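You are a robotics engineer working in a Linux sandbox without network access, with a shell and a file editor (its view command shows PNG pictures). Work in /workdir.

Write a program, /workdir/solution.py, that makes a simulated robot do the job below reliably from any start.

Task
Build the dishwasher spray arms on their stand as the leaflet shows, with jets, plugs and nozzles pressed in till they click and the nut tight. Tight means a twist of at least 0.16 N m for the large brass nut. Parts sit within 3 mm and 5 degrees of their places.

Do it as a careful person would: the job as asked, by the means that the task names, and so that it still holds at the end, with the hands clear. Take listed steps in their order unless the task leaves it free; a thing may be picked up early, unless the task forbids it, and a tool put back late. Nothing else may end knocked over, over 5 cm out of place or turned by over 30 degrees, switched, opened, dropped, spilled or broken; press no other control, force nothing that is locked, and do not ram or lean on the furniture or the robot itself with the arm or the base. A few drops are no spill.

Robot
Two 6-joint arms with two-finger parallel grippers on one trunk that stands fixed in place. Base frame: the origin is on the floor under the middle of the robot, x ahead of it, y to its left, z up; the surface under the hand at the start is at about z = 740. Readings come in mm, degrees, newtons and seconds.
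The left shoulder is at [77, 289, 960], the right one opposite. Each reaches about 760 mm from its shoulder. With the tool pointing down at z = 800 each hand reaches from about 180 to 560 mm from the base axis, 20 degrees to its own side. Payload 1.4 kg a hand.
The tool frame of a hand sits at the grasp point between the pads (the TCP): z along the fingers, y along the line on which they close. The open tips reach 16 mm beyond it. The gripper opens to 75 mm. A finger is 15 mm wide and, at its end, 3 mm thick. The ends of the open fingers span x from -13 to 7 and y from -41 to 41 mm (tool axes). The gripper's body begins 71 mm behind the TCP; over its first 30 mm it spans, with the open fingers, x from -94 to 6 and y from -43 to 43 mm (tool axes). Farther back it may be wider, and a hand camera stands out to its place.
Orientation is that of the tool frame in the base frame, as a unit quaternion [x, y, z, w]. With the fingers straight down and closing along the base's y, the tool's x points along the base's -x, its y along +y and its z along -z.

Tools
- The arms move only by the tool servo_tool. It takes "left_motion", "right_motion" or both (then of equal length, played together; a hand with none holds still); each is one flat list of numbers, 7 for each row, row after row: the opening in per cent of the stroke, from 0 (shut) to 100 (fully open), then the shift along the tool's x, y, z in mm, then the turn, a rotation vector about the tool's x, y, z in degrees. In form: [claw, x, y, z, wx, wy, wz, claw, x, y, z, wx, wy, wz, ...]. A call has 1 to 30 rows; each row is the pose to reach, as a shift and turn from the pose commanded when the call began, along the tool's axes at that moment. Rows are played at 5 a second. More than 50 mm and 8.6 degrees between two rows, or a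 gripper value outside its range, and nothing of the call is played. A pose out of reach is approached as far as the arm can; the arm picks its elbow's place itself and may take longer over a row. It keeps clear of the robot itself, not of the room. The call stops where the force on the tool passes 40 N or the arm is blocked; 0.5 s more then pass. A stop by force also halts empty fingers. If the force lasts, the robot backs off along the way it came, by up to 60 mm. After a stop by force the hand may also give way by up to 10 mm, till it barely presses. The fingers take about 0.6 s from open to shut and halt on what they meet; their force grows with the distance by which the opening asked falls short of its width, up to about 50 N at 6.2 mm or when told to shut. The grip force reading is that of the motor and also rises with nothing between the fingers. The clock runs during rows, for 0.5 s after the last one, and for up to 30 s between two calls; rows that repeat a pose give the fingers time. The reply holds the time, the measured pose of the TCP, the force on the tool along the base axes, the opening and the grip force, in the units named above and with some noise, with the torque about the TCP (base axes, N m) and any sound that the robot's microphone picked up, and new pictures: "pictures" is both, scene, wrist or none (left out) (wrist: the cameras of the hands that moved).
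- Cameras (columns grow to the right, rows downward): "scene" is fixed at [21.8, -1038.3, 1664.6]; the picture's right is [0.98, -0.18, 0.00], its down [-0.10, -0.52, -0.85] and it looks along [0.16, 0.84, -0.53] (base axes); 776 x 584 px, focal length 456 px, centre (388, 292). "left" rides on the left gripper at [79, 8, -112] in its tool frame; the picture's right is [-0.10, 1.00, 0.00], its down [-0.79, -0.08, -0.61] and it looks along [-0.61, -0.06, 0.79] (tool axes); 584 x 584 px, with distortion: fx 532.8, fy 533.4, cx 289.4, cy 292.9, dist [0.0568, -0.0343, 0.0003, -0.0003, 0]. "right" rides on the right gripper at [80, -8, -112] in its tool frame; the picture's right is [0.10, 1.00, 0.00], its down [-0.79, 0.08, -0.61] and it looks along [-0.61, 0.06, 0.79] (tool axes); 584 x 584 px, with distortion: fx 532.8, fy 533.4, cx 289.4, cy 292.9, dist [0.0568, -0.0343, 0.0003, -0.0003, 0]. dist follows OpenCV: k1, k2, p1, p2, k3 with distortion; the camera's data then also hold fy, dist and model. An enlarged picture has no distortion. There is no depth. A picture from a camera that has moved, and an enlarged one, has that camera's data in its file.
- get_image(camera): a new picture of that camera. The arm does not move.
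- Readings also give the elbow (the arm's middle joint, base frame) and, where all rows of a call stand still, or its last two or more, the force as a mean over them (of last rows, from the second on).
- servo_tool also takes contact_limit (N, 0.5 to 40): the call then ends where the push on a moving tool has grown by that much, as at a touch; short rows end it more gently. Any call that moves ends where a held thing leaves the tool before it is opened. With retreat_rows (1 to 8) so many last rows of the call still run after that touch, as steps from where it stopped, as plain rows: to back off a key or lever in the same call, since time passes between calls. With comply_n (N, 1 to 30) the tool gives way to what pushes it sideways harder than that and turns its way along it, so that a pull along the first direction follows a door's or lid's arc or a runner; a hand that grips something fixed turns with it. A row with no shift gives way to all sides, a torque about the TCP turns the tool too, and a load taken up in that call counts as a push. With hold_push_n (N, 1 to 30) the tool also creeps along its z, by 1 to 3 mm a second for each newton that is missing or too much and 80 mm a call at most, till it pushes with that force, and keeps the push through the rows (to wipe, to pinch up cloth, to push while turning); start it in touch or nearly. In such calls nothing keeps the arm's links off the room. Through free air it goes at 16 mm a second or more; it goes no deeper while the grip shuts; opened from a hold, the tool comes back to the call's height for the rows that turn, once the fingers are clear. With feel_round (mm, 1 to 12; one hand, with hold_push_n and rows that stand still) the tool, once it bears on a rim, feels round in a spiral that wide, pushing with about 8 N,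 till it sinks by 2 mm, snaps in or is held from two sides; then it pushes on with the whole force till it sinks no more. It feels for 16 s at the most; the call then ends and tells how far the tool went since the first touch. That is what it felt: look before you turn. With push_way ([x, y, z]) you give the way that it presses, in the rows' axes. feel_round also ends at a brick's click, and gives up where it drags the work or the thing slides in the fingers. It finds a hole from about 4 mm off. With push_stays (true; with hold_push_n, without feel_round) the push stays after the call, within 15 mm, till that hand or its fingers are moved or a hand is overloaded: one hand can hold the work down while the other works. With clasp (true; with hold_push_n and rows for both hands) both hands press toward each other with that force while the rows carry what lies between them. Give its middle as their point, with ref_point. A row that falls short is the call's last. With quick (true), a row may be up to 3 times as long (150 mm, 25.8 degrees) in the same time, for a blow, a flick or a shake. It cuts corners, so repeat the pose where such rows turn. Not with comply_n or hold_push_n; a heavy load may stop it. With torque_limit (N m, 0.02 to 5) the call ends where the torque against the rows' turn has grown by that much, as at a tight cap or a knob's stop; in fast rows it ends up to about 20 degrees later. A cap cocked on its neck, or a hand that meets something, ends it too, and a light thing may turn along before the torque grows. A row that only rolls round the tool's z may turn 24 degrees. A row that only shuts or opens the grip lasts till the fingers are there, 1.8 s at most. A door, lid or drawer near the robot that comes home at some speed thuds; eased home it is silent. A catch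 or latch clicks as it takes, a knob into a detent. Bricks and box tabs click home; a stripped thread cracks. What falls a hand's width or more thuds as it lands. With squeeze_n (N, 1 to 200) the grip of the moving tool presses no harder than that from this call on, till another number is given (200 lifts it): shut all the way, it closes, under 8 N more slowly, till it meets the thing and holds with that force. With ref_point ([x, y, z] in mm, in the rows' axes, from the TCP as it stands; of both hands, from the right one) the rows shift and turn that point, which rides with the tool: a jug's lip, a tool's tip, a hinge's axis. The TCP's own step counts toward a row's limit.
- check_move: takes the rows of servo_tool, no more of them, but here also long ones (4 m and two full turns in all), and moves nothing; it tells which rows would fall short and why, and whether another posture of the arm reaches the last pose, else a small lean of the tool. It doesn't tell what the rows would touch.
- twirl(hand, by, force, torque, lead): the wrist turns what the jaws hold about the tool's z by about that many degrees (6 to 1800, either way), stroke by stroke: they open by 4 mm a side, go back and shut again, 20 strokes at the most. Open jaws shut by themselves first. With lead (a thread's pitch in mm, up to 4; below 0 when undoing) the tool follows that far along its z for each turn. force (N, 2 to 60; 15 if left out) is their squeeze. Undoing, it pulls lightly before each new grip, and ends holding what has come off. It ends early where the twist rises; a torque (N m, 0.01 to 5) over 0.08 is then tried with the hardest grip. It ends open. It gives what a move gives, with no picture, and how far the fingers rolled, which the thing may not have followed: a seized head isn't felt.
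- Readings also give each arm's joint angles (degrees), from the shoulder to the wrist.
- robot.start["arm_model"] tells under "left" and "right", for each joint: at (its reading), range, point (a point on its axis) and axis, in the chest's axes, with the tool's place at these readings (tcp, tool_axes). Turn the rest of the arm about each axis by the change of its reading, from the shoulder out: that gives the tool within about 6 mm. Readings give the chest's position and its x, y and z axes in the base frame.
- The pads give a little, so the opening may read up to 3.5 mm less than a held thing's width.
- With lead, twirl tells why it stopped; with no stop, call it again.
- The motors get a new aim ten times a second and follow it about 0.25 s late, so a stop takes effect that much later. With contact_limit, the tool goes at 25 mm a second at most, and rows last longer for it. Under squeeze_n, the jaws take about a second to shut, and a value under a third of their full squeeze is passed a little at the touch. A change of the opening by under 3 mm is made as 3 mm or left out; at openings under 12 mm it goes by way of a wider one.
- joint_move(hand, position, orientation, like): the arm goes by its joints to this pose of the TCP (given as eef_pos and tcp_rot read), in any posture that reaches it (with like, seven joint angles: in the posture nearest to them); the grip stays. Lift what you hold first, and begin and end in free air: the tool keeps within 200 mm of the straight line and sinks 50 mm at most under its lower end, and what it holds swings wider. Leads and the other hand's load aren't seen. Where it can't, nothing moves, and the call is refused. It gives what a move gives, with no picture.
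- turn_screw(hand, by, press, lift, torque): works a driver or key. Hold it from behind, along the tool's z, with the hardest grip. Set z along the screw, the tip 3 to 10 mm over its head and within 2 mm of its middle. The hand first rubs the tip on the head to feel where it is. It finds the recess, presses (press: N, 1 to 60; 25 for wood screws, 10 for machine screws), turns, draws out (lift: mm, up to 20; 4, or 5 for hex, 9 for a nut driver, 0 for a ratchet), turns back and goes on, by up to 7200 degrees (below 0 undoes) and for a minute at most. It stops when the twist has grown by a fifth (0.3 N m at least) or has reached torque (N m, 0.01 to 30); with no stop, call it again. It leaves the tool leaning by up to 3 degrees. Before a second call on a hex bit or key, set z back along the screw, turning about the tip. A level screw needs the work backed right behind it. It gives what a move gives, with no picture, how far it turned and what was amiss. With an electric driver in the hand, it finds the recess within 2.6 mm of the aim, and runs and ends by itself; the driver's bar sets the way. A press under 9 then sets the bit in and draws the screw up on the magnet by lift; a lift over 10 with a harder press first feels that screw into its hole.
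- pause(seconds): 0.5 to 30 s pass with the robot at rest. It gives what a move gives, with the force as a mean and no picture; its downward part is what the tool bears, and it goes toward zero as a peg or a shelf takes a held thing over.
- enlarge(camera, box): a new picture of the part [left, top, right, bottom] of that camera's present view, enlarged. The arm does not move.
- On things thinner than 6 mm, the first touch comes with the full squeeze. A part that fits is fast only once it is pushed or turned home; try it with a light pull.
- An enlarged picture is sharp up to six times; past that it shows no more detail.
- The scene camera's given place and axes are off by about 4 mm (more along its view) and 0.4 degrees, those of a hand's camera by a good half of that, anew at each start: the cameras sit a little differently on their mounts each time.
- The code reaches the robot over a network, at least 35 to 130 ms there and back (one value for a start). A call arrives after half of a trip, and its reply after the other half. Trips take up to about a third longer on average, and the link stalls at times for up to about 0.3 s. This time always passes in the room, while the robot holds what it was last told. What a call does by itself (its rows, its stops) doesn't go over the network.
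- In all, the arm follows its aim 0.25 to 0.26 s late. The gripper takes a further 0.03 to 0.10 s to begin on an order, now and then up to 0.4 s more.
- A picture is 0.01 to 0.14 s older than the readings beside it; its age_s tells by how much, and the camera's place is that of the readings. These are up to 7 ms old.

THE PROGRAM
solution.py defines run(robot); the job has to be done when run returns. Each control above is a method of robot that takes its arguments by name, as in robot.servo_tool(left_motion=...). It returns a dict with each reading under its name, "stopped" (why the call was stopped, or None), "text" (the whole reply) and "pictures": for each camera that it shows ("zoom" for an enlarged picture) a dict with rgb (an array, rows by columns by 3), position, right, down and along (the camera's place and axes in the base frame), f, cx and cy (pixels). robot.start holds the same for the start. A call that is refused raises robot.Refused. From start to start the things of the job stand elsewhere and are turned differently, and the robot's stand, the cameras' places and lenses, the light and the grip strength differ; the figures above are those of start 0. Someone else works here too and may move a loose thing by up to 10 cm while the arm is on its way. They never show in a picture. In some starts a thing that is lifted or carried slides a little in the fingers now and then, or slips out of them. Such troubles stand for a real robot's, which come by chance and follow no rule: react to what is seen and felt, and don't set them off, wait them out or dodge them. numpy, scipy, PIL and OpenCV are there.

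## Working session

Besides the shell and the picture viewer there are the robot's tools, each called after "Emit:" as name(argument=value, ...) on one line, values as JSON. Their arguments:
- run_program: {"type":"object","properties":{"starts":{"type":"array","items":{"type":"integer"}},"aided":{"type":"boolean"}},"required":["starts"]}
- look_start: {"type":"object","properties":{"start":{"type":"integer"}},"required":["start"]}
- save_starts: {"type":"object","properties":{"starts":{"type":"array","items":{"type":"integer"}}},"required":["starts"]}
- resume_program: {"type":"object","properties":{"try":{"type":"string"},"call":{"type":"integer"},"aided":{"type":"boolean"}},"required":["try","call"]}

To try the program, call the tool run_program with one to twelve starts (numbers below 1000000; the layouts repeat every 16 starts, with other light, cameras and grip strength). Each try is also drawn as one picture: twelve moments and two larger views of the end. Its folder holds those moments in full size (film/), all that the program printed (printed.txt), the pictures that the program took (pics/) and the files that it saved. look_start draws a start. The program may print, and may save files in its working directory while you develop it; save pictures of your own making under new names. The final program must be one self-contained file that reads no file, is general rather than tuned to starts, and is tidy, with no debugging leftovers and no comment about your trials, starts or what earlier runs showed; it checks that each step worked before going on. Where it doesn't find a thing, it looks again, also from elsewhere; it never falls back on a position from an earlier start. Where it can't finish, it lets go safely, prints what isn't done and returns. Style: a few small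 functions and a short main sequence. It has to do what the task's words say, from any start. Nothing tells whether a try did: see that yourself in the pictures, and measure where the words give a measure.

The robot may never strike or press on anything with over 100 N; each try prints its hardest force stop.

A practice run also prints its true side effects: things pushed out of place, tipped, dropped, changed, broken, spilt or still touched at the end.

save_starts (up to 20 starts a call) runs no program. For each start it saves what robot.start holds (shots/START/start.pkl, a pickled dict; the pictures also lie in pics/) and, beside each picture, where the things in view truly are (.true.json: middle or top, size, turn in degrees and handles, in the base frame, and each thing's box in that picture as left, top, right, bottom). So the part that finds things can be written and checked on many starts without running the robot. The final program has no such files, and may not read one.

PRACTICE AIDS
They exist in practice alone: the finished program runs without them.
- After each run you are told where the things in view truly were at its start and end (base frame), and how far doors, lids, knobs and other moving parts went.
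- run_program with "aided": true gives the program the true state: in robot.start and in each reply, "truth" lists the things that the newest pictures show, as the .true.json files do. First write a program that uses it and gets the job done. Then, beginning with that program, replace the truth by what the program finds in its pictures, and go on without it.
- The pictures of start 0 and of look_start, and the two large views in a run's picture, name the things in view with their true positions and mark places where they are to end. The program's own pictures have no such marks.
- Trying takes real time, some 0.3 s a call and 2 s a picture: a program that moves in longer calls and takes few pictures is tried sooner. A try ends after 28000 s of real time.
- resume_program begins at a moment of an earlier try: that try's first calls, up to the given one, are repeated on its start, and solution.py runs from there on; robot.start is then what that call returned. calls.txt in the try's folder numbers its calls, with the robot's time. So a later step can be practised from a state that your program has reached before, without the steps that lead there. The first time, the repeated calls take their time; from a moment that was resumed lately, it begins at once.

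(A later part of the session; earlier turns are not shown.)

```bash
cd /workdir; cat src/i_build.py src/w_main.py
```

```text
# ---------------------------------------------------------------- threading things on the spindle

SEATS = (45, 61, 87, 110, 123, 135.5)       # the middles of what is on the spindle, over the table
ALL_ROUND = np.arange(0, 360, 10) * DEG


def move_stand(bench, place):
    """Takes note of where the stand, with all that is on it, has been seen."""
    stand = bench.stand
    shift = pose(flat(place - stand.place))
    for thing in [stand] + bench.built:
        thing.T = shift @ thing.T


def find_stand(bench):
    """Looks for the stand and the arms on it from above, in case that they have moved."""
    for aside in (0.6, -0.6, 1.3, -1.3):
        view = bench.sight(bench.stand.place + UP * 50, 340, aside)
        for thing in bench.built:
            view.hide(thing.shape, thing.T, 3)
        T, score = find_fixture([view], STAND, TABLE, lambda points: norm(points - bench.stand.place) < 160)
        note('find stand', score)  #D
        if score > 0.2:
            move_stand(bench, T[:3, 3])
            view.unmask()
            return find_angles(bench, view)
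    raise Trouble("the stand was not found")


def spindle_end(bench, hand):
    """Where the foot of the spindle is, by its upper end as seen past the thing in the hand."""
    start, bodies = bench.stand.T, SPINDLE.bodies
    shown = np.vstack([carry(start, block(19, 19, 100, 152)), hand.where(hand.load.place + block(18, 18, -18, 18))])
    view = refit_load(hand, hand.close_up(shown))
    if bench.built:
        last = bench.built[-1].shape
        collar = last.bodies[last.is_arm] + UP * SEATS[len(bench.built) - 1]
        bodies = [collar, bodies[0].clip((-9, -9, collar[:, 2].max()), None), *bodies[1:]]
    shape = Shape("spindle", None, bodies, SPINDLE.rims)
    T, score = seek(view, shape, start, 10, near(start, (3, 3, 3), (0.2, 0.2, 0.2)))
    note('spindle', T[:3, 3], T[:3, 3] - bench.stand.place, score, 'load', hand.where(hand.load.place) - T[:3, 3], (hand.pose() @ hand.load.T)[:2, 2] / DEG); show(view, view.load, (shape, T), text='spindle %.2f' % score)  #D
    if score < 0.33:
        raise Trouble("the spindle is not where it was")
    return carry(T, UP * 140) - UP * 140


def over_spindle(bench, shape, leans, seat):
    """Holds a thing beside the spindle's end. Gives the hand, its azimuth and the foot of the spindle."""
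    clear = 152 - shape.bottom
    goal = Goal(bench.stand.place + UP * seat, leans, ALL_ROUND, np.linspace(2, clear + 3 - seat, 5))
    hand, tool = fetch(bench, shape, goal)
    azimuth = bearing(tool[:3, 1]) - np.pi / 2
    asides = [heading(azimuth + side) * (shape.width / 2 + 14) for side in (np.pi / 2, -np.pi / 2)]
    aside = min(asides, key=lambda aside: norm(goal.place + aside - hand.base))
    bench.travel(hand, hand.solve(upright(hand.load.T, bench.stand.place + UP * clear + aside, azimuth)))
    return hand, azimuth, spindle_end(bench, hand)


def seated(view, shape, T):
    """The pose of a thing that should sit here on the spindle; None if the picture does not show it."""
    found, score = seek(view, shape, T, 8, near(T, (3, 3, 3), (2, 2, 3)))
    note('seated', (found - T)[:3, 3], found[:3, 2], score); show(view, (shape, found), text='seated %.2f' % score); tr(shape.name[-4:] + '|stand')  #D
    return frame(T[:3, 3], UP, found[:3, 0]) if score > 0.3 and abs(found[2, 3] - T[2, 3]) < 6 else None


def thread(bench, shape):
    """Slides a ring, the spacer or a spray arm down the spindle."""
    seat = SEATS[len(bench.built)]
    leans = {lean: abs(lean - 35) / 25 for lean in range(25, 46 if shape.is_arm else 51, 5)}
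    hand, azimuth, foot = over_spindle(bench, shape, leans, seat)

    def tool(height):
        return upright(hand.load.T, foot + UP * height, azimuth)

    hand.glide(tool(152 - shape.bottom), pace=8)
    hand.settle(tool(149 - shape.bottom), hand.load.place, 1.2, UP, 2.5, tries=4)
    hand.glide(tool(entered := max(120 - shape.bottom, seat + 1)), pace=5)
    miss = hand.where(hand.load.place) - foot - UP * entered
    note('entered', miss, hand.reply[hand.name + '_wrist_force'])  #D
    if miss[2] > 17 or norm(miss[:2]) > 9:
        hand.slide(UP * 35)
        raise Trouble(f"the {shape.name} does not go on the spindle")
    foot += flat(miss) * (norm(miss[:2]) > 2)
    with contextlib.suppress(Stopped):      # from here on it can only slide down to its seat
        hand.glide(tool(seat + 1), pace=7)
    note('down', hand.where(hand.load.place) - foot, hand.reply[hand.name + '_wrist_force'])  #D
    T = frame(bench.stand.place + UP * seat, UP, release(hand).T[:3, 0])
    found = seated(hand.close_up(carry(T, block(60 if shape.is_arm else 26, 26, -26, 26))), shape, T)
    if found is None and (found := seated(bench.sight(T[:3, 3], 260, 0), shape, T)) is None:
        raise Trouble(f"the {shape.name} does not sit in its place")
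    bench.built.append(Thing(shape, found))
    bench.things.append(bench.built[-1])


# ---------------------------------------------------------------- turning the spray arms

def find_angles(bench, view):
    """Measures which way the spray arms point, the upper one first."""
    for arm in bench.arms()[::-1]:
        starts = [pose(arm.place) @ turn(2, bearing(arm.T[:3, 0]) + angle * DEG) for angle in range(-88, 92, 4)]
        starts = sorted(starts, key=lambda T: clearness(view, arm.shape, T, 4))[-3:]
        T, score = max((fit([view], arm.shape, T, near(T, (1.5, 1.5, 0.5), (0.7, 0.7, 3)), (5, 3, 1.5, 1)) for T in starts), key=best_fit)
        note('angle', arm.shape.name, bearing(T[:3, 0]) / DEG, (T - arm.T)[:3, 3], score); show(view, (arm.shape, T), text='angle %.2f' % score)  #D
        if sum(colours_shown(view, arm.shape, T @ turn(2, np.pi))) > sum(colours_shown(view, arm.shape, T)) + 0.6:
            T = T @ turn(2, np.pi)
        note('colours', np.array(colours_shown(view, arm.shape, T)), np.array(colours_shown(view, arm.shape, T @ turn(2, np.pi))))  #D
        if score > 0.25:
            arm.T = frame(arm.place, UP, T[:3, 0])
        elif arm is bench.arms()[-1]:
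            raise Trouble(f"the {arm.shape.name} was not seen on the stand")
        view.hide(arm.shape, arm.T, 2)


def pushes(bench, arm, start, angle):
    """The ways to push an arm round by an angle with the shut fingertips: (cost, hand, path)."""
    way, level = np.sign(angle), arm.place + UP * (arm.shape.top - 12)
    after = Thing(arm.shape, arm.T @ turn(2, angle))
    for hand, end, lean, aside in itertools.product(bench.hands, (0, np.pi), (20, 45), (-40, 0, 40)):
        axes = leaning(bearing(arm.place - hand.base) + aside * DEG, lean * DEG)

        def posture(turned, height=0):
            return hand.solve(placed(axes, PINCH + (0, 0, 3), level + heading(start + end + turned) * 90 + UP * height), 3 * DEG)

        def lag(thing, turned, gap, heights):
            """How far behind the bar the fingertips are when they have this gap to it."""
            room = Room([bench.table, thing], hand, 0)
            for behind in np.arange(8, 40, 1.5) * DEG:
                path = [posture(turned - way * behind, height) for height in heights]
                if all(q is not None for q in path) and room.clearance(*path) > gap:
                    return behind
            return np.nan

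        if any(posture(turned) is None for turned in (-way * 0.4, angle - way * 0.25)):
            continue
        first, last = -way * lag(arm, 0, 7, (0, 15, 30)), angle - way * lag(after, angle, 0, (0,))
        if np.isnan(first + last):
            continue
        path = [posture(first, height) for height in (45, 30, 18, 8)]
        path += [posture(turned) for turned in np.linspace(first, last, int(abs(last - first) / (5 * DEG)) + 3)]
        path += [posture(last - way * 0.1, height) for height in (0, 15, 30, 45)]
        if all(q is not None for q in path):
            gap = Room([thing for thing in bench.things if thing is not arm], hand, 0).clearance(*path[::2])
            if gap > 3:
                yield max(hand.strain(q) for q in path) + np.exp(-gap / 6) + 3 * abs(angle - last) + abs(hand.q - path[0]).max() / 3, hand, path


def swing(bench, arm, target, within):
    """Pushes a spray arm round till it points this way."""
    for _ in range(8):
        now = bearing(arm.T[:3, 0])
        angle = (target - now + np.pi) % (2 * np.pi) - np.pi
        note('swing', now / DEG, target / DEG)  #D
        if abs(angle) < within:
            return
        steps = [np.clip(angle, -most * DEG, most * DEG) for most in (110, 70, 40, 20)]
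        for step in dict.fromkeys(steps + [-np.sign(angle) * most * DEG for most in (110, 70)]):
            if ways := list(pushes(bench, arm, now, step)):
                break
        else:
            raise Trouble(f"the {arm.shape.name} cannot be turned")
        _, hand, path = min(ways, key=cheapest)
        bench.travel(hand, path[0], 0)
        arm.T = arm.T @ turn(2, step)
        hand.follow(path[1:-4] + path[-5:-4] * 2 + path[-4:])
        find_angles(bench, bench.sight(arm.place, 300, 0))
    raise Trouble(f"the {arm.shape.name} does not turn as it should")


def line_up(bench):
    """Turns the rinse arm till it lies along the wash arm."""
    for _ in range(3):
        lower, upper = (bearing(arm.T[:3, 0]) for arm in bench.arms())
        if abs(half_turn(lower - upper)) < 3.5 * DEG:
            return
        swing(bench, bench.arms()[1], upper + half_turn(lower - upper), 3 * DEG)


# ---------------------------------------------------------------- jets, plugs and nozzles

def hole_goal(shape, T, hole):
    across = bearing(T[:3, 1]) + np.r_[-45:46:15, 135:226:15] * DEG
    leans = {-46: 0, -52: 0.3} | ({-22: 0, -34: 0} if shape is PLUG else {})
    return Goal(carry(T, hole) + UP * 6, leans, across, (0, 14, 32))


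def next_hole(bench, arm, shape):
    """Chooses the hole that is filled next; turns the arm first if that pays."""
    holes = [hole for hole, part in arm.shape.holes if part is shape]
    side = np.sign(np.median([thing.place[1] for thing in bench.search(shape)]))

    def costs(T):
        now, arm.T = arm.T, T
        planners = [Planner(bench, shape, hole_goal(shape, T, hole)._replace(leans={-46: 0})) for hole in holes]
        arm.T = now
        return [min([7] + [cost + 1.5 * (hand.side != side) for (hand, _), cost in planner.onward.items()]) for planner in planners]

    if min(now := costs(arm.T)) > 1.2:
        turns = {angle: costs(arm.T @ turn(2, angle * DEG)) for angle in range(-165, 181, 15) if angle}
        angle = min(turns, key=lambda angle: min(turns[angle]) + np.mean(turns[angle]) / 2 + abs(angle) / 300)
        note('holes', np.array(now), angle, np.array(turns[angle]))  #D
        if min(turns[angle]) < min(now) - 0.8:
            swing(bench, arm, bearing(arm.T[:3, 0]) + angle * DEG, 7 * DEG)
            now = costs(arm.T)
    note('holes', np.array(now))  #D
    return holes[np.argmin(now)]


def measure(hand, arm, hole, level):
    """Measures the held part and the bar in one picture. Gives the bar's pose."""
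    view = refit_load(hand, hand.close_up(carry(level, hole + block(46 if arm.shape.top > 10 else 66, 18, 0, 20))))
    T, score = seek(view, arm.shape, level, 8, near(level, (0.6, 0.6, 1), (0.1, 0.1, 0.75), level[:3, :3]))
    rel = inverse(T) @ hand.pose() @ hand.load.T; note('measure', carry(rel, UP * hand.load.shape.bottom) - hole, rel[:2, 2] / DEG, (T - arm.T)[:3, 3], T[:3, 2] / DEG, score); show(view, view.load, (arm.shape, T), text='aim %.2f' % score)  #D
    if score < 0.3:
        raise Trouble(f"the {arm.shape.name} is not where it was")
    return T


def aim(hand, arm, hole, azimuth):
    """Brings the stem's tip just over the hole, tilted as the bar will tilt under the push."""
    tilt = twist([0, 0, 0, *np.cross(UP, arm.T[:3, 0]) * np.sign(hole[0]) * 0.88 / arm.shape.top])
    level = arm.T
    for attempt in range(7):
        level = measure(hand, arm, hole, level)
        tip, mouth = carry(hand.load.T, UP * hand.load.shape.bottom), carry(level, hole)
        axes, arc = tilt @ upright(hand.load.T, mouth, azimuth), hand.arc(tip)
        off = hand.where(tip) - mouth
        landing = norm((off - arc / arc[2] * (off[2] - 1))[:2])
        note('landing', landing, off[2])  #D
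        if landing < 0.45 + 0.05 * attempt and off[2] < 5:
            break
        if off[2] > 9:
            hand.glide(placed(axes, tip, mouth + arc / arc[2] * 5))
            hand.settle(placed(axes, tip, mouth + arc / arc[2] * 5), tip, 0.8, arc, 1.2, 0.8 * DEG, tries=3)
        else:
            hand.settle(placed(axes, tip, mouth + UP + arc / arc[2] * 2), tip, 0.3, arc, 1.0, 1.2 * DEG, tries=4)
    arm.T = frame(arm.place, UP, level[:3, 0])
    return tip


def press_in(bench, shape):
    """Puts one jet, plug or nozzle into the upper arm and presses it till it clicks."""
    arm = bench.arms()[-1]
    hole = next_hole(bench, arm, shape)
    hand, tool = fetch(bench, shape, hole_goal(shape, arm.T, hole))
    bench.travel(hand, hand.solve(up(tool, 24)))
    for _ in range(3):
        tip = aim(hand, arm, hole, bearing(tool[:3, 1]) - np.pi / 2)
        hand.sounds, above = "", hand.pose()
        hand.sink(tip, 6 + abs(hole[0]) * 0.88 / arm.shape.top)
        for force in (7, 13, 17, 21):
            if "snap" not in hand.sounds:
                with contextlib.suppress(Stopped):
                    hand.push(tip, -UP * force)
                note('push', force, hand.where(tip) - carry(arm.T, hole), hand.reply[hand.name + '_wrist_force'], hand.opening)  #D
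        if "snap" not in hand.sounds: show(hand.close_up(carry(arm.T, hole + block(40, 18, -10, 20))), text='no snap')  #D
        hand.push(tip, -UP, rows=2)
        if "snap" in hand.sounds:
            release(hand, 5)
            arm.shape = filled(arm.shape, hole, shape)
            return
        hand.glide(up(above, 8), pace=6)
    raise Trouble(f"a {shape.name} does not click in")


# ---------------------------------------------------------------- the nut

NUT_GRIP = np.array([3.0, 0.0, 14.0])
PITCH = 1.25


def set_nut(bench):
    """Sets the nut on the end of the spindle."""
    hand, azimuth, foot = over_spindle(bench, NUT, {lean: abs(lean - 35) / 25 for lean in range(25, 56, 5)}, 144)
    middle = hand.load.place
    hand.glide(upright(hand.load.T, foot + UP * 159, azimuth), pace=8)
    for _ in range(3):
        foot, arc = spindle_end(bench, hand), hand.arc(middle)
        for attempt in range(2):
            hover = upright(hand.load.T, foot + UP * 151.5 + arc / arc[2] * 4, azimuth)
            hand.settle(hover, hand.load.place, 0.4, arc, 1.2, tries=5)
            foot = foot if attempt else spindle_end(bench, hand)
        hand.sink(middle, 11)
        refit_load(hand)
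        note('nut down', hand.where(hand.load.place) - foot)  #D
        if hand.where(hand.load.place)[2] - foot[2] < 148.5:
            nut = release(hand, 14)
            nut.T = pose(bench.stand.place + UP * 144.2)
            bench.things.append(nut)
            return bench.built.append(nut)
        hand.glide(upright(hand.load.T, foot + UP * 158, azimuth), pace=6)
    raise Trouble("the nut does not go on the thread")


def measure_nut(bench, hand, middle):
    """Where the nut is, and the gap between it and the ring."""
    view = hand.close_up(middle + block(24, 24, -26, 14))
    T, sure = max((fit([view], NUT, pose(middle + UP * rise), near(pose(middle), (4, 4, 3), (0.5, 0.5, 0.5)), (4, 2, 1, 0.6, 0.4, 0.3))
                   for rise in (0, -3, 3)), key=best_fit)
    view.hide(NUT, T, 0.6)
    under = pose(T[:3, 3] + UP * (123 + TABLE - middle[2]))
    S, score = max((fit([view], RING, up(under, rise), near(under, (0.4, 0.4, 4), (0.2, 0.2, 0.2)), (2, 1, 0.6, 0.4, 0.3))
                    for rise in (0, -2, 2)), key=best_fit)
    note('nut', T[:3, 3], T[2, 3] - S[2, 3] - 12.5, sure, score, [(x['centre'], x['yaw']) for x in truth('nut')]); show(view, (NUT, T), (RING, S), text='nut')  #D
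    if sure < 0.3:
        raise Trouble("the nut is not on the spindle")
    return T[:3, 3], T[2, 3] - S[2, 3] - 12.5


def widest_stroke(bench, middle):
    """The hand, the lean and the azimuths of the longest turn about the nut."""
    ways = []
    for hand, lean in itertools.product(bench.hands, np.arange(30, 61, 5) * DEG):
        room, run = Room([thing for thing in bench.things if thing is not bench.built[-1]], hand, 46), []
        for azimuth in bearing(middle - hand.base) + np.arange(-110, 111, 5) * DEG:
            q = hand.solve(placed(leaning(azimuth, lean), NUT_GRIP, middle), 6 * DEG)
            run = run + [azimuth] if q is not None and hand.strain(q) < 1.5 and room.clearance(q) > 2 else []
            ways.append((abs(lean - 35 * DEG) / (2 * DEG) - min(len(run), 30), hand, lean, run))
    return min(ways, key=cheapest)[1:]


def tighten(bench):
    """Screws the nut down, stroke by stroke, till it resists with well over the twist that is asked."""
    nut = bench.built[-1]
    hand, lean, azimuths = widest_stroke(bench, bench.stand.place + UP * 136)
    note('stroke', hand.name, lean / DEG, len(azimuths) * 5)  #D
    if len(azimuths) < 6:
        raise Trouble("the nut is out of reach")

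    def tool(azimuth):
        return placed(leaning(azimuth, lean), NUT_GRIP, middle + UP)

    middle, halfway = nut.place, len(azimuths) // 2
    bench.travel(hand, hand.solve(up(tool(azimuths[halfway]), 22)), 46)
    middle, _ = measure_nut(bench, hand, middle)
    hand.glide(tool(azimuths[halfway]), pace=7)
    hand.follow([hand.solve(tool(azimuth), -3 * DEG) for azimuth in azimuths[halfway:]])
    advance = PITCH * (azimuths[-1] - azimuths[0]) / (2 * np.pi)
    for stroke in range(int(18 / advance)):
        if stroke % 3 == 0:
            middle, gap = measure_nut(bench, hand, middle)
            nut.T = pose(bench.stand.place + UP * (SEATS[-1] + gap))
            hand.settle(tool(azimuths[-1]), NUT_GRIP, 1.5, tries=1)
        hand.grip(0, 25, 6)
        try:
            hand.follow([hand.solve(tool(azimuth), -3 * DEG) for azimuth in azimuths[-2::-1]], **({"torque_limit": 0.25} if gap < 1.5 else {}))
            tight = False
        except Stopped:
            tight = gap < 1.5
        note('stroke', stroke, gap, hand.opening, hand.reply[hand.name + '_moment'], hand.sounds)  #D
        hand.grip(46, 200, 3)
        if tight and measure_nut(bench, hand, middle)[1] < 0.7:
            return hand.withdraw()
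        middle, gap = middle - UP * min(advance, max(gap, 0)), gap - advance
        now = azimuths[0] + (bearing(hand.pose()[:3, 1]) - np.pi / 2 - azimuths[0] + 1) % (2 * np.pi) - 1
        hand.follow([hand.solve(tool(azimuth), -3 * DEG) for azimuth in azimuths if azimuth > now or azimuth == azimuths[-1]])
    raise Trouble("the nut does not get tight")


# ---------------------------------------------------------------- the job

def recover(bench):
    """After a step that went wrong: gets the hands clear and brings what is known up to date."""
    for hand in bench.hands:
        if hand.load and hand.opening < 4:
            bench.last_seen[hand.load.shape], hand.load = flat(hand.where(PINCH)) + UP * TABLE, None
        if bench.room(hand).clearance(hand.q) < 10:
            with contextlib.suppress(Trouble):
                hand.slide(UP * 35)
    if bench.stand:
        find_stand(bench)


def persist(bench, step, *arguments):
    """Does a step; tries it again, a few times, if it goes wrong."""
    for attempts_left in range(4, -1, -1):
        try:
            if attempts_left < 4:
                recover(bench)
            return step(bench, *arguments)
        except Trouble as trouble:
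            print(f"Trouble: {trouble}.")
            note('TROUBLE', trouble); count_trouble()  #D
            if not attempts_left:
                raise


def clear_hands(bench):
    """Puts back what is still held, and takes the hands away."""
    for hand in bench.hands:
        if hand.load:
            set_down(bench, hand, hand.taken)
    for hand in bench.hands:
        bench.park(hand)


STEPS = [("calibrating at the leaflet", find_leaflet), ("finding the parts", Bench.survey),
         ("the lower ring", thread, RING), ("the wash arm", thread, WASH_ARM),
         *[(f"jet {n + 1}", press_in, JET) for n in range(6)], *[(f"plug {n + 1}", press_in, PLUG) for n in range(2)],
         ("the spacer", thread, SPACER), ("the rinse arm", thread, RINSE_ARM),
         *[(f"nozzle {n + 1}", press_in, NOZZLE) for n in range(4)], ("lining up the arms", line_up),
         ("the upper ring", thread, RING), ("the nut", set_nut), ("tightening the nut", tighten),
         ("clearing the hands", clear_hands)]
```

```bash
cd /workdir; cat src/c_fit.py src/d_world.py
```

```text
# ---------------------------------------------------------------- things in pictures

def circle(radius, height, x=0.0, count=36):
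    angles = np.arange(count) * 2 * np.pi / count
    return np.column_stack([x + radius * np.cos(angles), radius * np.sin(angles), np.full(count, float(height))])


def turned(*profile):
    return np.vstack([circle(radius, height) for radius, height in profile])


def block(x, y, low, high, middle=0.0):
    return np.array(list(itertools.product((-x, x), (middle - y, middle + y), (low, high))), float)


def solid(body):
    """A body as a box or a cylinder: (inverse pose, half sizes, radius of the upright edges)."""
    low, high = body.min(0), body.max(0)
    rounding = 0 if len(body) == 8 else (high - low)[0] / 2
    return pose(-(low + high) / 2), (high - low) / 2 - (rounding, rounding, 0), rounding


class Shape:
    """A thing's looks: convex bodies, of which the first `coloured` have its colour, and rims.

    A rim is a loop of points, whether it faces up or down, and "hole" if it is darker inside.
    """

    def __init__(self, name, colour, bodies, rims=(), coloured=9, width=None, holes=(), inserts=(), weight=0.0):
        self.name, self.colour, self.bodies, self.rims = name, colour, bodies, list(rims)
        self.holes, self.inserts, self.is_arm = holes, inserts, bool(holes or inserts)
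        self.coloured, self.weight = coloured if colour else 0, weight
        self.cloud = np.vstack(bodies)
        self.radius = norm(self.cloud[:, :2]).max()
        self.bottom, self.top = self.cloud[:, 2].min(), self.cloud[:, 2].max()
        self.width = width or 2 * self.radius
        self.solids = [solid(body) for body in bodies]


COLOURS = {"blue": (218, 26, 0.2), "red": (4, 12, 0.3), "warm": (42, 26, 0.42), "yellow": (52, 18, 0.36),
           "orange": (26, 20, 0.3), "brass": (48, 17, 0.3), "green": (128, 36, 0.13), "teal": (185, 28, 0.12)}


def tint(rgb, colour):
    """How well pixels match a colour (hue, its tolerance, least saturation), from 0 to 1."""
    hue, tolerance, least = COLOURS[colour]
    hsv = cv2.cvtColor(np.float32(rgb) + 2, cv2.COLOR_RGB2HSV)
    off = abs((hsv[..., 0] - hue + 180) % 360 - 180)
    saturation = hsv[..., 1] * hsv[..., 2] / (hsv[..., 2] + 8)
    return np.clip(0.5 + np.minimum((saturation / least - 1) * 2, (1 - off / tolerance) * 2), 0, 1)


def edge_points(view, shape, T):
    """Points (in the thing's frame) of the edges that should show, their outward normals, and their kinds."""
    hulls = [body[cv2.convexHull(np.float32(view.pixels(carry(T, body))), returnPoints=False).ravel()]
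             for body in (view.trimmed(T, body) for body in shape.bodies)]
    eye, scale = carry(inverse(T), view.eye), view.scale(T[:3, 3])
    loops = [(hull, 0, "outline" if i < shape.coloured else "any") for i, hull in enumerate(hulls)]
    loops += [rim for rim in shape.rims if rim[1] * unit(eye - rim[0].mean(0))[2] > 0.12]
    points, normals, kinds = [], [], []
    for loop, facing, kind in loops:
        loop = view.trimmed(T, np.vstack([loop, loop[:1]]))
        corners = view.pixels(carry(T, loop))
        sides = np.diff(corners, axis=0)
        way = np.r_[0, np.cumsum(norm(sides))]
        stops = np.linspace(0, way[-1], int(np.clip(way[-1] / max(scale, 3), 10, 900)), endpoint=False) + 1e-3
        spots = np.column_stack([np.interp(stops, way, c) for c in loop.T])
        pixels = view.pixels(carry(T, spots))
        outward = unit(sides[np.searchsorted(way, stops) - 1] @ [[0, -1], [1, 0]])
        outward *= np.sign(np.sum(outward * (pixels - pixels.mean(0))))
        shown = np.nonzero(sample(view.free, pixels, cv2.INTER_NEAREST))[0]
        spots, pixels, outward = (values[shown[::len(shown) // 120 + 1]] for values in (spots, pixels, outward))
        seen = np.ones(len(spots), bool)
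        for hull, body in zip(hulls, shape.bodies):
            above = (body[:, 2].min() + body[:, 2].max()) / 2 - loop[:, 2].mean()
            if len(spots) and (facing * above > 0 if facing else above > -11):
                polygon = np.float32(view.pixels(carry(T, hull)))
                seen &= [cv2.pointPolygonTest(polygon, tuple(p), False) < 0 for p in pixels + outward * (1 + 0.2 * scale)]
        points.append(spots[seen])
        normals.append(outward[seen])
        kinds += [kind] * seen.sum()
    return np.vstack(points), np.vstack(normals), np.array(kinds)


def find_edges(view, pixels, normals, kinds, colour, reach, least):
    """How far off along its normal each edge really is, and how clear it is (nan where it is hidden)."""
    step = max(reach / 12, 0.5)
    offsets = np.arange(-15, 16) * step
    grid = pixels[:, None] + normals[:, None] * offsets[:, None]
    along = normals[:, None, ::-1] * (1, -1) * max(step, 1)
    strip = np.mean([sample(view.smooth, grid + along * k) for k in (-2, -1, 0, 1, 2)], axis=0)
    free = sample(view.free, grid, cv2.INTER_NEAREST) > 0
    slope = (strip[:, 4:] + strip[:, 3:-1] - strip[:, 1:-3] - strip[:, :-4]) / 2
    strength = norm(slope)
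    gate = np.where((kinds == "hole")[:, None], slope.sum(2) > 0, 1.0)
    if colour:
        match = np.pad(tint(strip, colour), ((0, 0), (2, 2)), "edge")
        gate = np.where((kinds == "outline")[:, None], np.clip(match[:, :-8] - match[:, 8:], least, 1), gate)
    peak = (strength[:, 1:-1] >= strength[:, :-2]) & (strength[:, 1:-1] > strength[:, 2:])
    clear = (gate * strength / (strength + 25))[:, 1:-1] * peak * (free[:, :-6] & free[:, 6:])
    index = np.argmax(clear * np.exp(-0.7 * (offsets[3:-3] / reach) ** 2), axis=1)
    rows = np.arange(len(index))
    a, b, c = (strength[rows, index + k] for k in range(3))
    shift = offsets[3:-3][index] + step * np.clip(0.5 * (c - a) / np.maximum(2 * b - a - c, 1e-6), -0.5, 0.5)
    return shift, np.where(free[:, 12] & free[:, 18], clear[rows, index], np.nan)


def clearness(view, shape, T, reach):
    """How clearly there are edges within this reach of where a pose puts them."""
    points, normals, kinds = edge_points(view, shape, T)
    if len(points) < 8:
        return 0
    _, clear = find_edges(view, view.pixels(carry(T, points)), normals, kinds, shape.colour, reach * view.scale(T[:3, 3]), 0)
    return np.nansum(clear) / (np.isfinite(clear).sum() + 30)


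def fit(views, shape, T, prior, reaches=(3, 2, 1, 0.6, 0.4)):
    """Moves a pose till the thing's edges lie on those of the pictures.

    `prior` gives further errors for a pose. Returns the pose and the share of the edges that were found.
    """
    score = 0
    for reach in reaches:
        found = []
        for view in views:
            points, normals, kinds = edge_points(view, shape, T)
            if len(points) < 8:
                return T, 0.0
            pixels, scale = view.pixels(carry(T, points)), view.scale(T[:3, 3])
            shift, clear = find_edges(view, pixels, normals, kinds, shape.colour, max(reach * scale, 2),
                                      0.6 if reach < 1 else 0.25 if reach < 2 else 0)
            use = clear > 0.15
            noise = np.hypot(0.2 * reach * scale, 0.5)
            found.append((view, points[use], normals[use] / noise, (pixels + normals * shift[:, None])[use],
                          clear[use], np.isfinite(clear).sum()))

        def misses(T):
            return np.concatenate([np.sum((view.pixels(carry(T, points)) - pixels) * normals, 1)
                                   for view, points, normals, pixels, _, _ in found])

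        clear = np.concatenate([f[4] for f in found])
        if len(clear) < 8:
            return T, 0.0
        for robust in (0.2, 1, 1):
            weights = np.sqrt(clear / (1 + robust * misses(T) ** 2))
            errors = np.array([np.r_[misses(S) * weights, prior(S)] for S in [T] + [T @ nudge for nudge in NUDGES]])
            J = (errors[1:] - errors[0]).T / 1e-3
            T = T @ twist(-np.linalg.solve(J.T @ J + np.diag([0.01] * 3 + [1] * 3), J.T @ errors[0]))
        score = np.sum(np.minimum(clear * 2.5, 1) * np.exp(-0.25 * misses(T) ** 2)) / max(sum(f[5] for f in found), 25)
    return T, score


def seek(view, shape, T, reach, prior):
    """Like fit, but first tries all shifts across the line of sight, up to this reach."""
    points, normals, _ = edge_points(view, shape, T)
    if len(points) < 8:
        return T, 0.0
    step, steps = reach / 24, np.arange(-24, 25)
    axes = frame(view.eye, T[:3, 3] - view.eye)[:3, :2]
    shifts = np.dstack(np.meshgrid(steps, steps)).reshape(-1, 2) * step @ axes.T
    pixels = view.pixels(carry(T, points) + shifts[:, None])
    blur = max(step * view.scale(T[:3, 3]) * 0.8, 1)
    image = cv2.GaussianBlur(view.smooth, (0, 0), blur) * blur / 3
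    across, down = (sample(cv2.Sobel(image, -1, *order), pixels) for order in ((1, 0), (0, 1)))
    a, b = normals[:, :1], normals[:, 1:]
    strength = np.maximum(norm(across * a + down * b) - norm(down * a - across * b), 0) * sample(view.free, pixels, cv2.INTER_NEAREST)
    total = np.float32(np.mean(strength / (strength + 14), axis=1)).reshape(len(steps), -1)
    peaks = (total * (total == cv2.dilate(total, np.ones((5, 5))))).ravel()
    fits = [fit([view], shape, pose(shifts[i]) @ T, prior, (max(3 * step, 1.2), 1, 0.6, 0.4, 0.3))
            for i in np.argsort(-peaks)[:3] if peaks[i] >= 0.75 * peaks.max()]
    return max(fits, key=best_fit)


def near(T0, shift, tilt, axes=np.eye(3)):
    """A prior that keeps a pose near T0, with these spreads (mm, degrees) along the given axes."""
    def errors(T):
        R = T[:3, :3] @ T0[:3, :3].T
        spin = np.array([R[2, 1] - R[1, 2], R[0, 2] - R[2, 0], R[1, 0] - R[0, 1]]) / 2
        return np.r_[(T[:3, 3] - T0[:3, 3]) @ axes / shift, spin @ axes / DEG / tilt]
    return errors


def colour_mask(view, colour):
    return (tint(view.smooth, colour) > 0.5) & (view.free > 0)


def recognise(view, shape, point):
    """The pose of a small part that lies about here, whichever way up, and how well it fits."""
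    if not shape.colour:
        starts = [pose(point) @ turn(axis, tilt * DEG) for axis, tilt in ((0, 0), (0, 18), (0, -18), (1, 18), (1, -18))]
        T, score = max((fit([view], shape, T, near(T, (5, 5, 4), (9, 9, 9))) for T in starts), key=best_fit)
        mouth, face = (np.median(sample(view.smooth, view.pixels(carry(T, circle(*at))))) for at in ((8.05, 4.5), (13, 5)))
        return T, score * (mouth > 0.68 * face)     # an arm's hub has a wider bore than a ring
    small, free = (cv2.resize(np.float32(image), None, None, 0.25, 0.25, cv2.INTER_AREA) for image in (view.smooth, view.free))
    colour = tint(small, shape.colour) * np.clip(small.max(2) / 60 - 0.6, 0, 1) * free
    reach = int((shape.radius + 14) * view.scale(point) / 4)

    def contrast(T, window):
        """How much more colour there is within the outline than around it, at best, and the pose for that."""
        inside = np.zeros((2 * reach + 1,) * 2, np.float32)
        for body in shape.bodies:
            corners = (view.pixels(carry(T, body)) - view.pixels(T[:3, 3])) / 4 + reach
            cv2.fillConvexPoly(inside, cv2.convexHull(np.int32(corners * 8)), 1, shift=3)
        around = cv2.dilate(inside, np.ones((9, 9))) - inside
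        answer = cv2.filter2D(colour, -1, inside / inside.sum() - 0.8 * around / around.sum(), borderType=cv2.BORDER_CONSTANT)
        _, best, _, pixel = cv2.minMaxLoc(answer * view.disc(T[:3, 3], window)[2::4, 2::4])
        return pose(view.on_plane(np.array(pixel) * 4 + 1.5, T[2, 3]), T[:3, :3]), max(best, 0)

    starts = [contrast(pose(point) @ turn(2, yaw * DEG) @ turn(1, tilt * DEG), 18)
              for tilt, yaws in ((0, [0]), (180, [0]), (90, range(0, 360, 24)), (60, range(0, 360, 40))) for yaw in yaws]
    starts = [T for T, answer in starts[:2] + sorted(starts[2:], key=best_fit)[-5:] if answer > 0.25]
    priors = [near(T, (3, 3, 3), (15, 15, 15)) for T in starts]
    rough = [(*fit([view], shape, T, prior, (2, 1.4, 1)), prior) for T, prior in zip(starts, priors)]
    fits = [fit([view], shape, T, prior, (1, 0.6, 0.4)) for T, _, prior in sorted(rough, key=best_fit)[-3:]]
    fits = [(T, score * contrast(T, 0.6)[1] ** 0.5 * (0.8 if shape is NUT and T[2, 2] < 0 else 1)) for T, score in fits]
    return max(fits, key=best_fit, default=(pose(point), 0))


def best_fit(found):
    return found[1]


NUDGES = [twist(v) for v in np.eye(6) * 1e-3]


def push_fit(name, colour, head, stem, length, mark):
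    bodies = [turned((head, -6), (head, 4), (head - 1.5, 6)),
              turned((stem, -6), (stem, -4.7 - length), (stem - 1, -6 - length))]
    rims = [(circle(head - 1.48, 6), 1, "any"), (circle(head, -6), -1, "any"), (circle(stem - 1, -6 - length), -1, "any")]
    return Shape(name, colour, bodies, rims + [(circle(mark, 6.2), 1, "any")] * (mark > 0))


def sleeve(name, colour, radius, half):
    body = turned((radius - 0.4, -half), (radius, 0.4 - half), (radius, half - 0.4), (radius - 0.4, half))
    rims = [(circle(r, way * z), way, "any") for r, z in ((7.45, half - 0.72), (radius - 0.3, half)) for way in (-1, 1)]
    return Shape(name, colour, [body], rims)


def spray_arm(name, colour, length, width, half, hub, weight, holes):
    """Holes are (place along the bar, radius, the part that belongs there)."""
    holes = [(way * x, radius, part) for x, radius, part in holes for way in (-1, 1)]
    face = half - 4
    rims = [(circle(radius, face, x), 1, "hole") for x, radius, _ in holes]
    rims += [(circle(hub, half), 1, "any"), (circle(9, half), 1, "hole"),
             (block(length / 2, width / 2, face, face)[[0, 2, 6, 4]], 1, "any")]
    bodies = [block(length / 2, width / 2, -half, face), turned((hub, -half), (hub, half))]
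    return Shape(name, colour, bodies, rims, 1, 2 * hub, [(np.array([x, 0, face]), part) for x, _, part in holes], weight=weight)


def filled(arm, hole, part):
    """The looks of a spray arm with one more part in it."""
    rims = [(loop + hole + UP * 6, 1, kind) for loop, facing, kind in part.rims if facing > 0]
    return Shape(arm.name, arm.colour, arm.bodies + [part.bodies[0] + hole + UP * 6], arm.rims + rims, 1, arm.width,
                 [entry for entry in arm.holes if entry[0][0] != hole[0]], [*arm.inserts, (hole, part)])


def colours_shown(view, arm, T):
    """For each part in a spray arm, how much of its top shows in its colour where this pose puts it."""
    tops = [(view.pixels(carry(T, hole + circle(part.radius - 3, 12))), part.colour) for hole, part in arm.inserts]
    return [tint(sample(view.smooth, pixels[None]), colour).mean() for pixels, colour in tops]


def board(name, bars):
    """Bars are (place across the board, length, the holes' radius, the holes' places)."""
    rims = [(circle(radius, 20, x) + (0, y, 0), 1, "hole") for y, _, radius, places in bars for x in places]
    bodies = [block(100, 95, 0, 8)] + [block(length / 2, 12, 8, 20, y) for y, length, _, _ in bars]
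    return Shape(name, None, bodies, rims + [(body[[1, 3, 7, 5]], 1, "any") for body in bodies])


JET = push_fit("blue jet", "blue", 7.93, 3.97, 9, 2.96)
PLUG = push_fit("red plug", "red", 10.91, 5.95, 9, 0)
NOZZLE = push_fit("yellow nozzle", "yellow", 6.94, 2.98, 8, 1.48)
SPACER = sleeve("orange spacer", "orange", 13.97, 15)
RING = sleeve("white ring", None, 17.97, 5)
NUT = Shape("brass nut", "brass", [turned((15.6, -3.45), (15.6, 7.5)), turned((11.45, -7.5), (11.45, -3.45))],
            [(circle(5.32, 7.5), 1, "hole"), (circle(15.5, 7.5), 1, "any")], width=32)
SPINDLE = Shape("spindle", None, [turned((6.93, 40), (6.93, 127.2)), turned((6.93, 127.2), (4.5, 129.6)),
                                  turned((3.8, 129.6), (3.8, 144), (3, 145))], [(circle(3, 145), 1, "any")])
STAND = Shape("stand", "teal", [turned((77.7, 0), (77.7, 12), (75.7, 14)), turned((20, 20), (20, 40)), *SPINDLE.bodies],
              [(circle(20, 40), 1, "any"), (circle(26, 14.5), 1, "any")], 1)
WASH_ARM = spray_arm("steel wash arm", None, 300, 34, 11, 20, 2.3,
                     [(42, 4.4, JET), (74, 4.4, JET), (106, 4.4, JET), (136, 6.3, PLUG)])
RINSE_ARM = spray_arm("green rinse arm", "green", 270, 22, 8, 16, 0.6, [(60, 3.5, NOZZLE), (120, 3.5, NOZZLE)])
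JET_BOARD = board("jet board", [(-59, 82, 6.8, (-25, 25)), (1, 122, 4.8, (-45, 0, 45)), (61, 122, 4.8, (-45, 0, 45))])
NOZZLE_BOARD = board("nozzle board", [(61, 166, 3.7, (-67.5, -22.5, 22.5, 67.5))])
REST = Shape("arm rest", None, [block(155, 50, 0, 8)] + [block(3, 48, 8, 14) + (x, 0, 0) for x in (-90, 90)])
PUSH_FITS = (JET, PLUG, NOZZLE)
PARTS = (*PUSH_FITS, SPACER, NUT, RING)


# ---------------------------------------------------------------- keeping clear of things

class Thing:
    def __init__(self, shape, T):
        self.shape, self.T, self.view = shape, T, None

    @property
    def place(self):
        return self.T[:3, 3]

    def top_at(self, points):
        """The height of the thing's top over these points; zero beside it."""
        heights, local = np.zeros(len(points)), carry(inverse(self.T), points)
        for to_solid, half, rounding in self.shape.solids:
            inside = norm(np.maximum(abs(carry(to_solid, local)) - half, 0)[:, :2]) <= rounding
            heights = np.maximum(heights, inside * (self.place[2] - to_solid[2, 3] + half[2]))
        return heights

    def balls(self):
        """Balls (x, y, z, radius) that stand for the thing while it is carried."""
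        radius = (self.shape.top - self.shape.bottom) / 2
        if self.shape.is_arm:
            return np.array([(x, 0, 0, radius + 4) for x in np.arange(-1, 1.01, 0.125) * self.shape.radius])
        return np.array([(0, 0, self.shape.bottom + radius, max(radius, self.shape.radius))])


FINGER_BALLS = np.array([(x, thick / 2, z, thick / 2) for z, thick, count in (
    (14.5, 3, 3), (9, 4, 4), (3, 5, 4), (-5, 7, 5), (-15, 10, 5), (-28, 16, 5), (-43, 22, 4), (-58, 28, 4))
    for x in np.linspace(z - 20.5 + thick * 0.7, 7 - thick / 2, count)])
BODY_BALLS = np.array([(x, y, -83, 16) for x in (-82, -57, -32, -7) for y in (-31, -10, 10, 31)]
                      + [(x, y, -122, 32) for x in (-70, -20) for y in (-22, 22)] + [(-44, 0, -166, 45), (35, 0, -125, 24)])
WAYS_OUT = unit([way for way in itertools.product((-1, 0, 1), (-1, 0, 1), (0, 1)) if any(way)])


def held_balls(load):
    balls = load.balls()
    return np.column_stack([carry(load.T, balls[:, :3]), balls[:, 3]])


def hand_balls(hand, gap, load=None):
    balls = [(FINGER_BALLS + (0, gap / 2, 0, 0)) * (1, side, 1, 1) for side in (-1, 1)]
    balls += [BODY_BALLS, [(84, 8 * hand.side, -118, 26)]]
    return np.vstack(balls + ([held_balls(load)] if load else []))


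class Room:
    """The distances between a hand and some things, the table among them."""

    def __init__(self, things, hand, gap=None, load=None):
        self.hand, self.balls = hand, hand_balls(hand, hand.gap if gap is None else gap, load)
        solids = [(to_solid @ inverse(thing.T), *rest) for thing in things for to_solid, *rest in thing.shape.solids]
        self.poses, self.halves, self.roundings = (np.array(column) for column in zip(*solids))
        self.spans = norm(self.halves) + self.roundings

    def gaps(self, q):
        frames = links(self.hand.base, q)
        elbow, wrist = frames[2][:3, 3], frames[3][:3, 3]
        points = np.vstack([carry(frames[6], self.balls[:, :3]), wrist, 0.7 * wrist + 0.3 * elbow, 0.4 * wrist + 0.6 * elbow])
        middle = carry(frames[6], (0, 0, -60))
        near = norm(self.poses[:, :3, :3] @ middle + self.poses[:, :3, 3]) < self.spans + 260
        poses = self.poses[near]
        local = abs(poses[:, :3, :3] @ points.T + poses[:, :3, 3:]) - self.halves[near, :, None]
        side = np.hypot(*np.maximum(local[:, :2], 0).transpose(1, 0, 2)) - self.roundings[near, None]
        distance = np.hypot(np.maximum(side, 0), np.maximum(local[:, 2], 0)) + np.minimum(np.maximum(side, local[:, 2]), 0)
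        return (distance - np.r_[self.balls[:, 3], 45, 45, 45]).min(1)

    def clearance(self, *path):
        return min(self.gaps(q).min() for q in path)

    def cost(self, T, heights=(0, 18, 45), least=0.0):
        """How awkward it is for the tool to come straight down to this pose."""
        path = []
        for height in heights:
            path.append(self.hand.solve(up(T, height), 3 * DEG))
            if path[-1] is None:
                return np.inf
        crowding = 0
        for q in path:
            gaps = self.gaps(q)
            if gaps.min() < least:
                return np.inf
            crowding = max(crowding, np.sum(np.exp(-gaps / 2)))
        return crowding + max(self.hand.strain(q) for q in path)

    def escape(self, q, margin):
        """A path on which the hand gets clear of what is near it."""
        path = [q]
        while len(path) < 12 and self.clearance(path[-1]) < margin:
            steps = [(way[2], self.hand.solve(pose(way * 10) @ self.hand.pose(path[-1]), -2 * DEG)) for way in WAYS_OUT]
            steps = [(-min(self.clearance(q), margin + 4) - 2 * rise, q) for rise, q in steps if q is not None]
            if not steps:
                break
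            path.append(min(steps, key=cheapest)[1])
        return path

    def route(self, start, goal, margin=14):
        """A path between two postures that goes up as far as it must."""
        hand, leaving, coming = self.hand, self.escape(start, margin + 3), self.escape(goal, margin + 3)[::-1]
        start, goal = leaving[-1], coming[0]
        margin = min(margin, self.clearance(start, goal) - 1.5)

        def clear(a, b):
            tools = [hand.pose(q) for q in (a, b)]
            count = int(max(norm(tools[0][:3, 3] - tools[1][:3, 3]) / 18, abs(a - b).max() / (5 * DEG))) + 1
            return all(self.clearance(q) > margin for q in np.linspace(a, b, count + 1)[1:])

        def raised(q):
            T, back = hand.pose(q), -heading(q[0])
            lifts = [hand.solve(pose(UP * up + back * out) @ T)
                     for up, out in ((30, 0), (60, 0), (50, 40), (100, 30), (100, 90), (150, 90), (60, 140), (190, 170))]
            lifts += [q - np.eye(6)[1] * angle * DEG for angle in (10, 25)]
            return [q] + [lift for lift in lifts if lift is not None and clear(q, lift)]

        pairs = [(start, goal)] if clear(start, goal) else itertools.product(raised(start), raised(goal))
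        for a, b in sorted(pairs, key=lambda pair: abs(np.diff([start, *pair, goal], axis=0)).max(1).sum()):
            if clear(a, b):
                rising = [] if a is start else hand.sweep(a, start, 25)[:-2]
                across = hand.sweep(goal, a) if b is goal else hand.sweep(b, a)[:-2] + hand.sweep(goal, b, 25)
                return leaving[1:] + rising + across + coming[1:]
        raise Trouble(f"the {hand.name} arm finds no clear way")


def slab(name, T, x, y, low, high):
    return Thing(Shape(name, None, [block(x, y, low, high)]), T)
```

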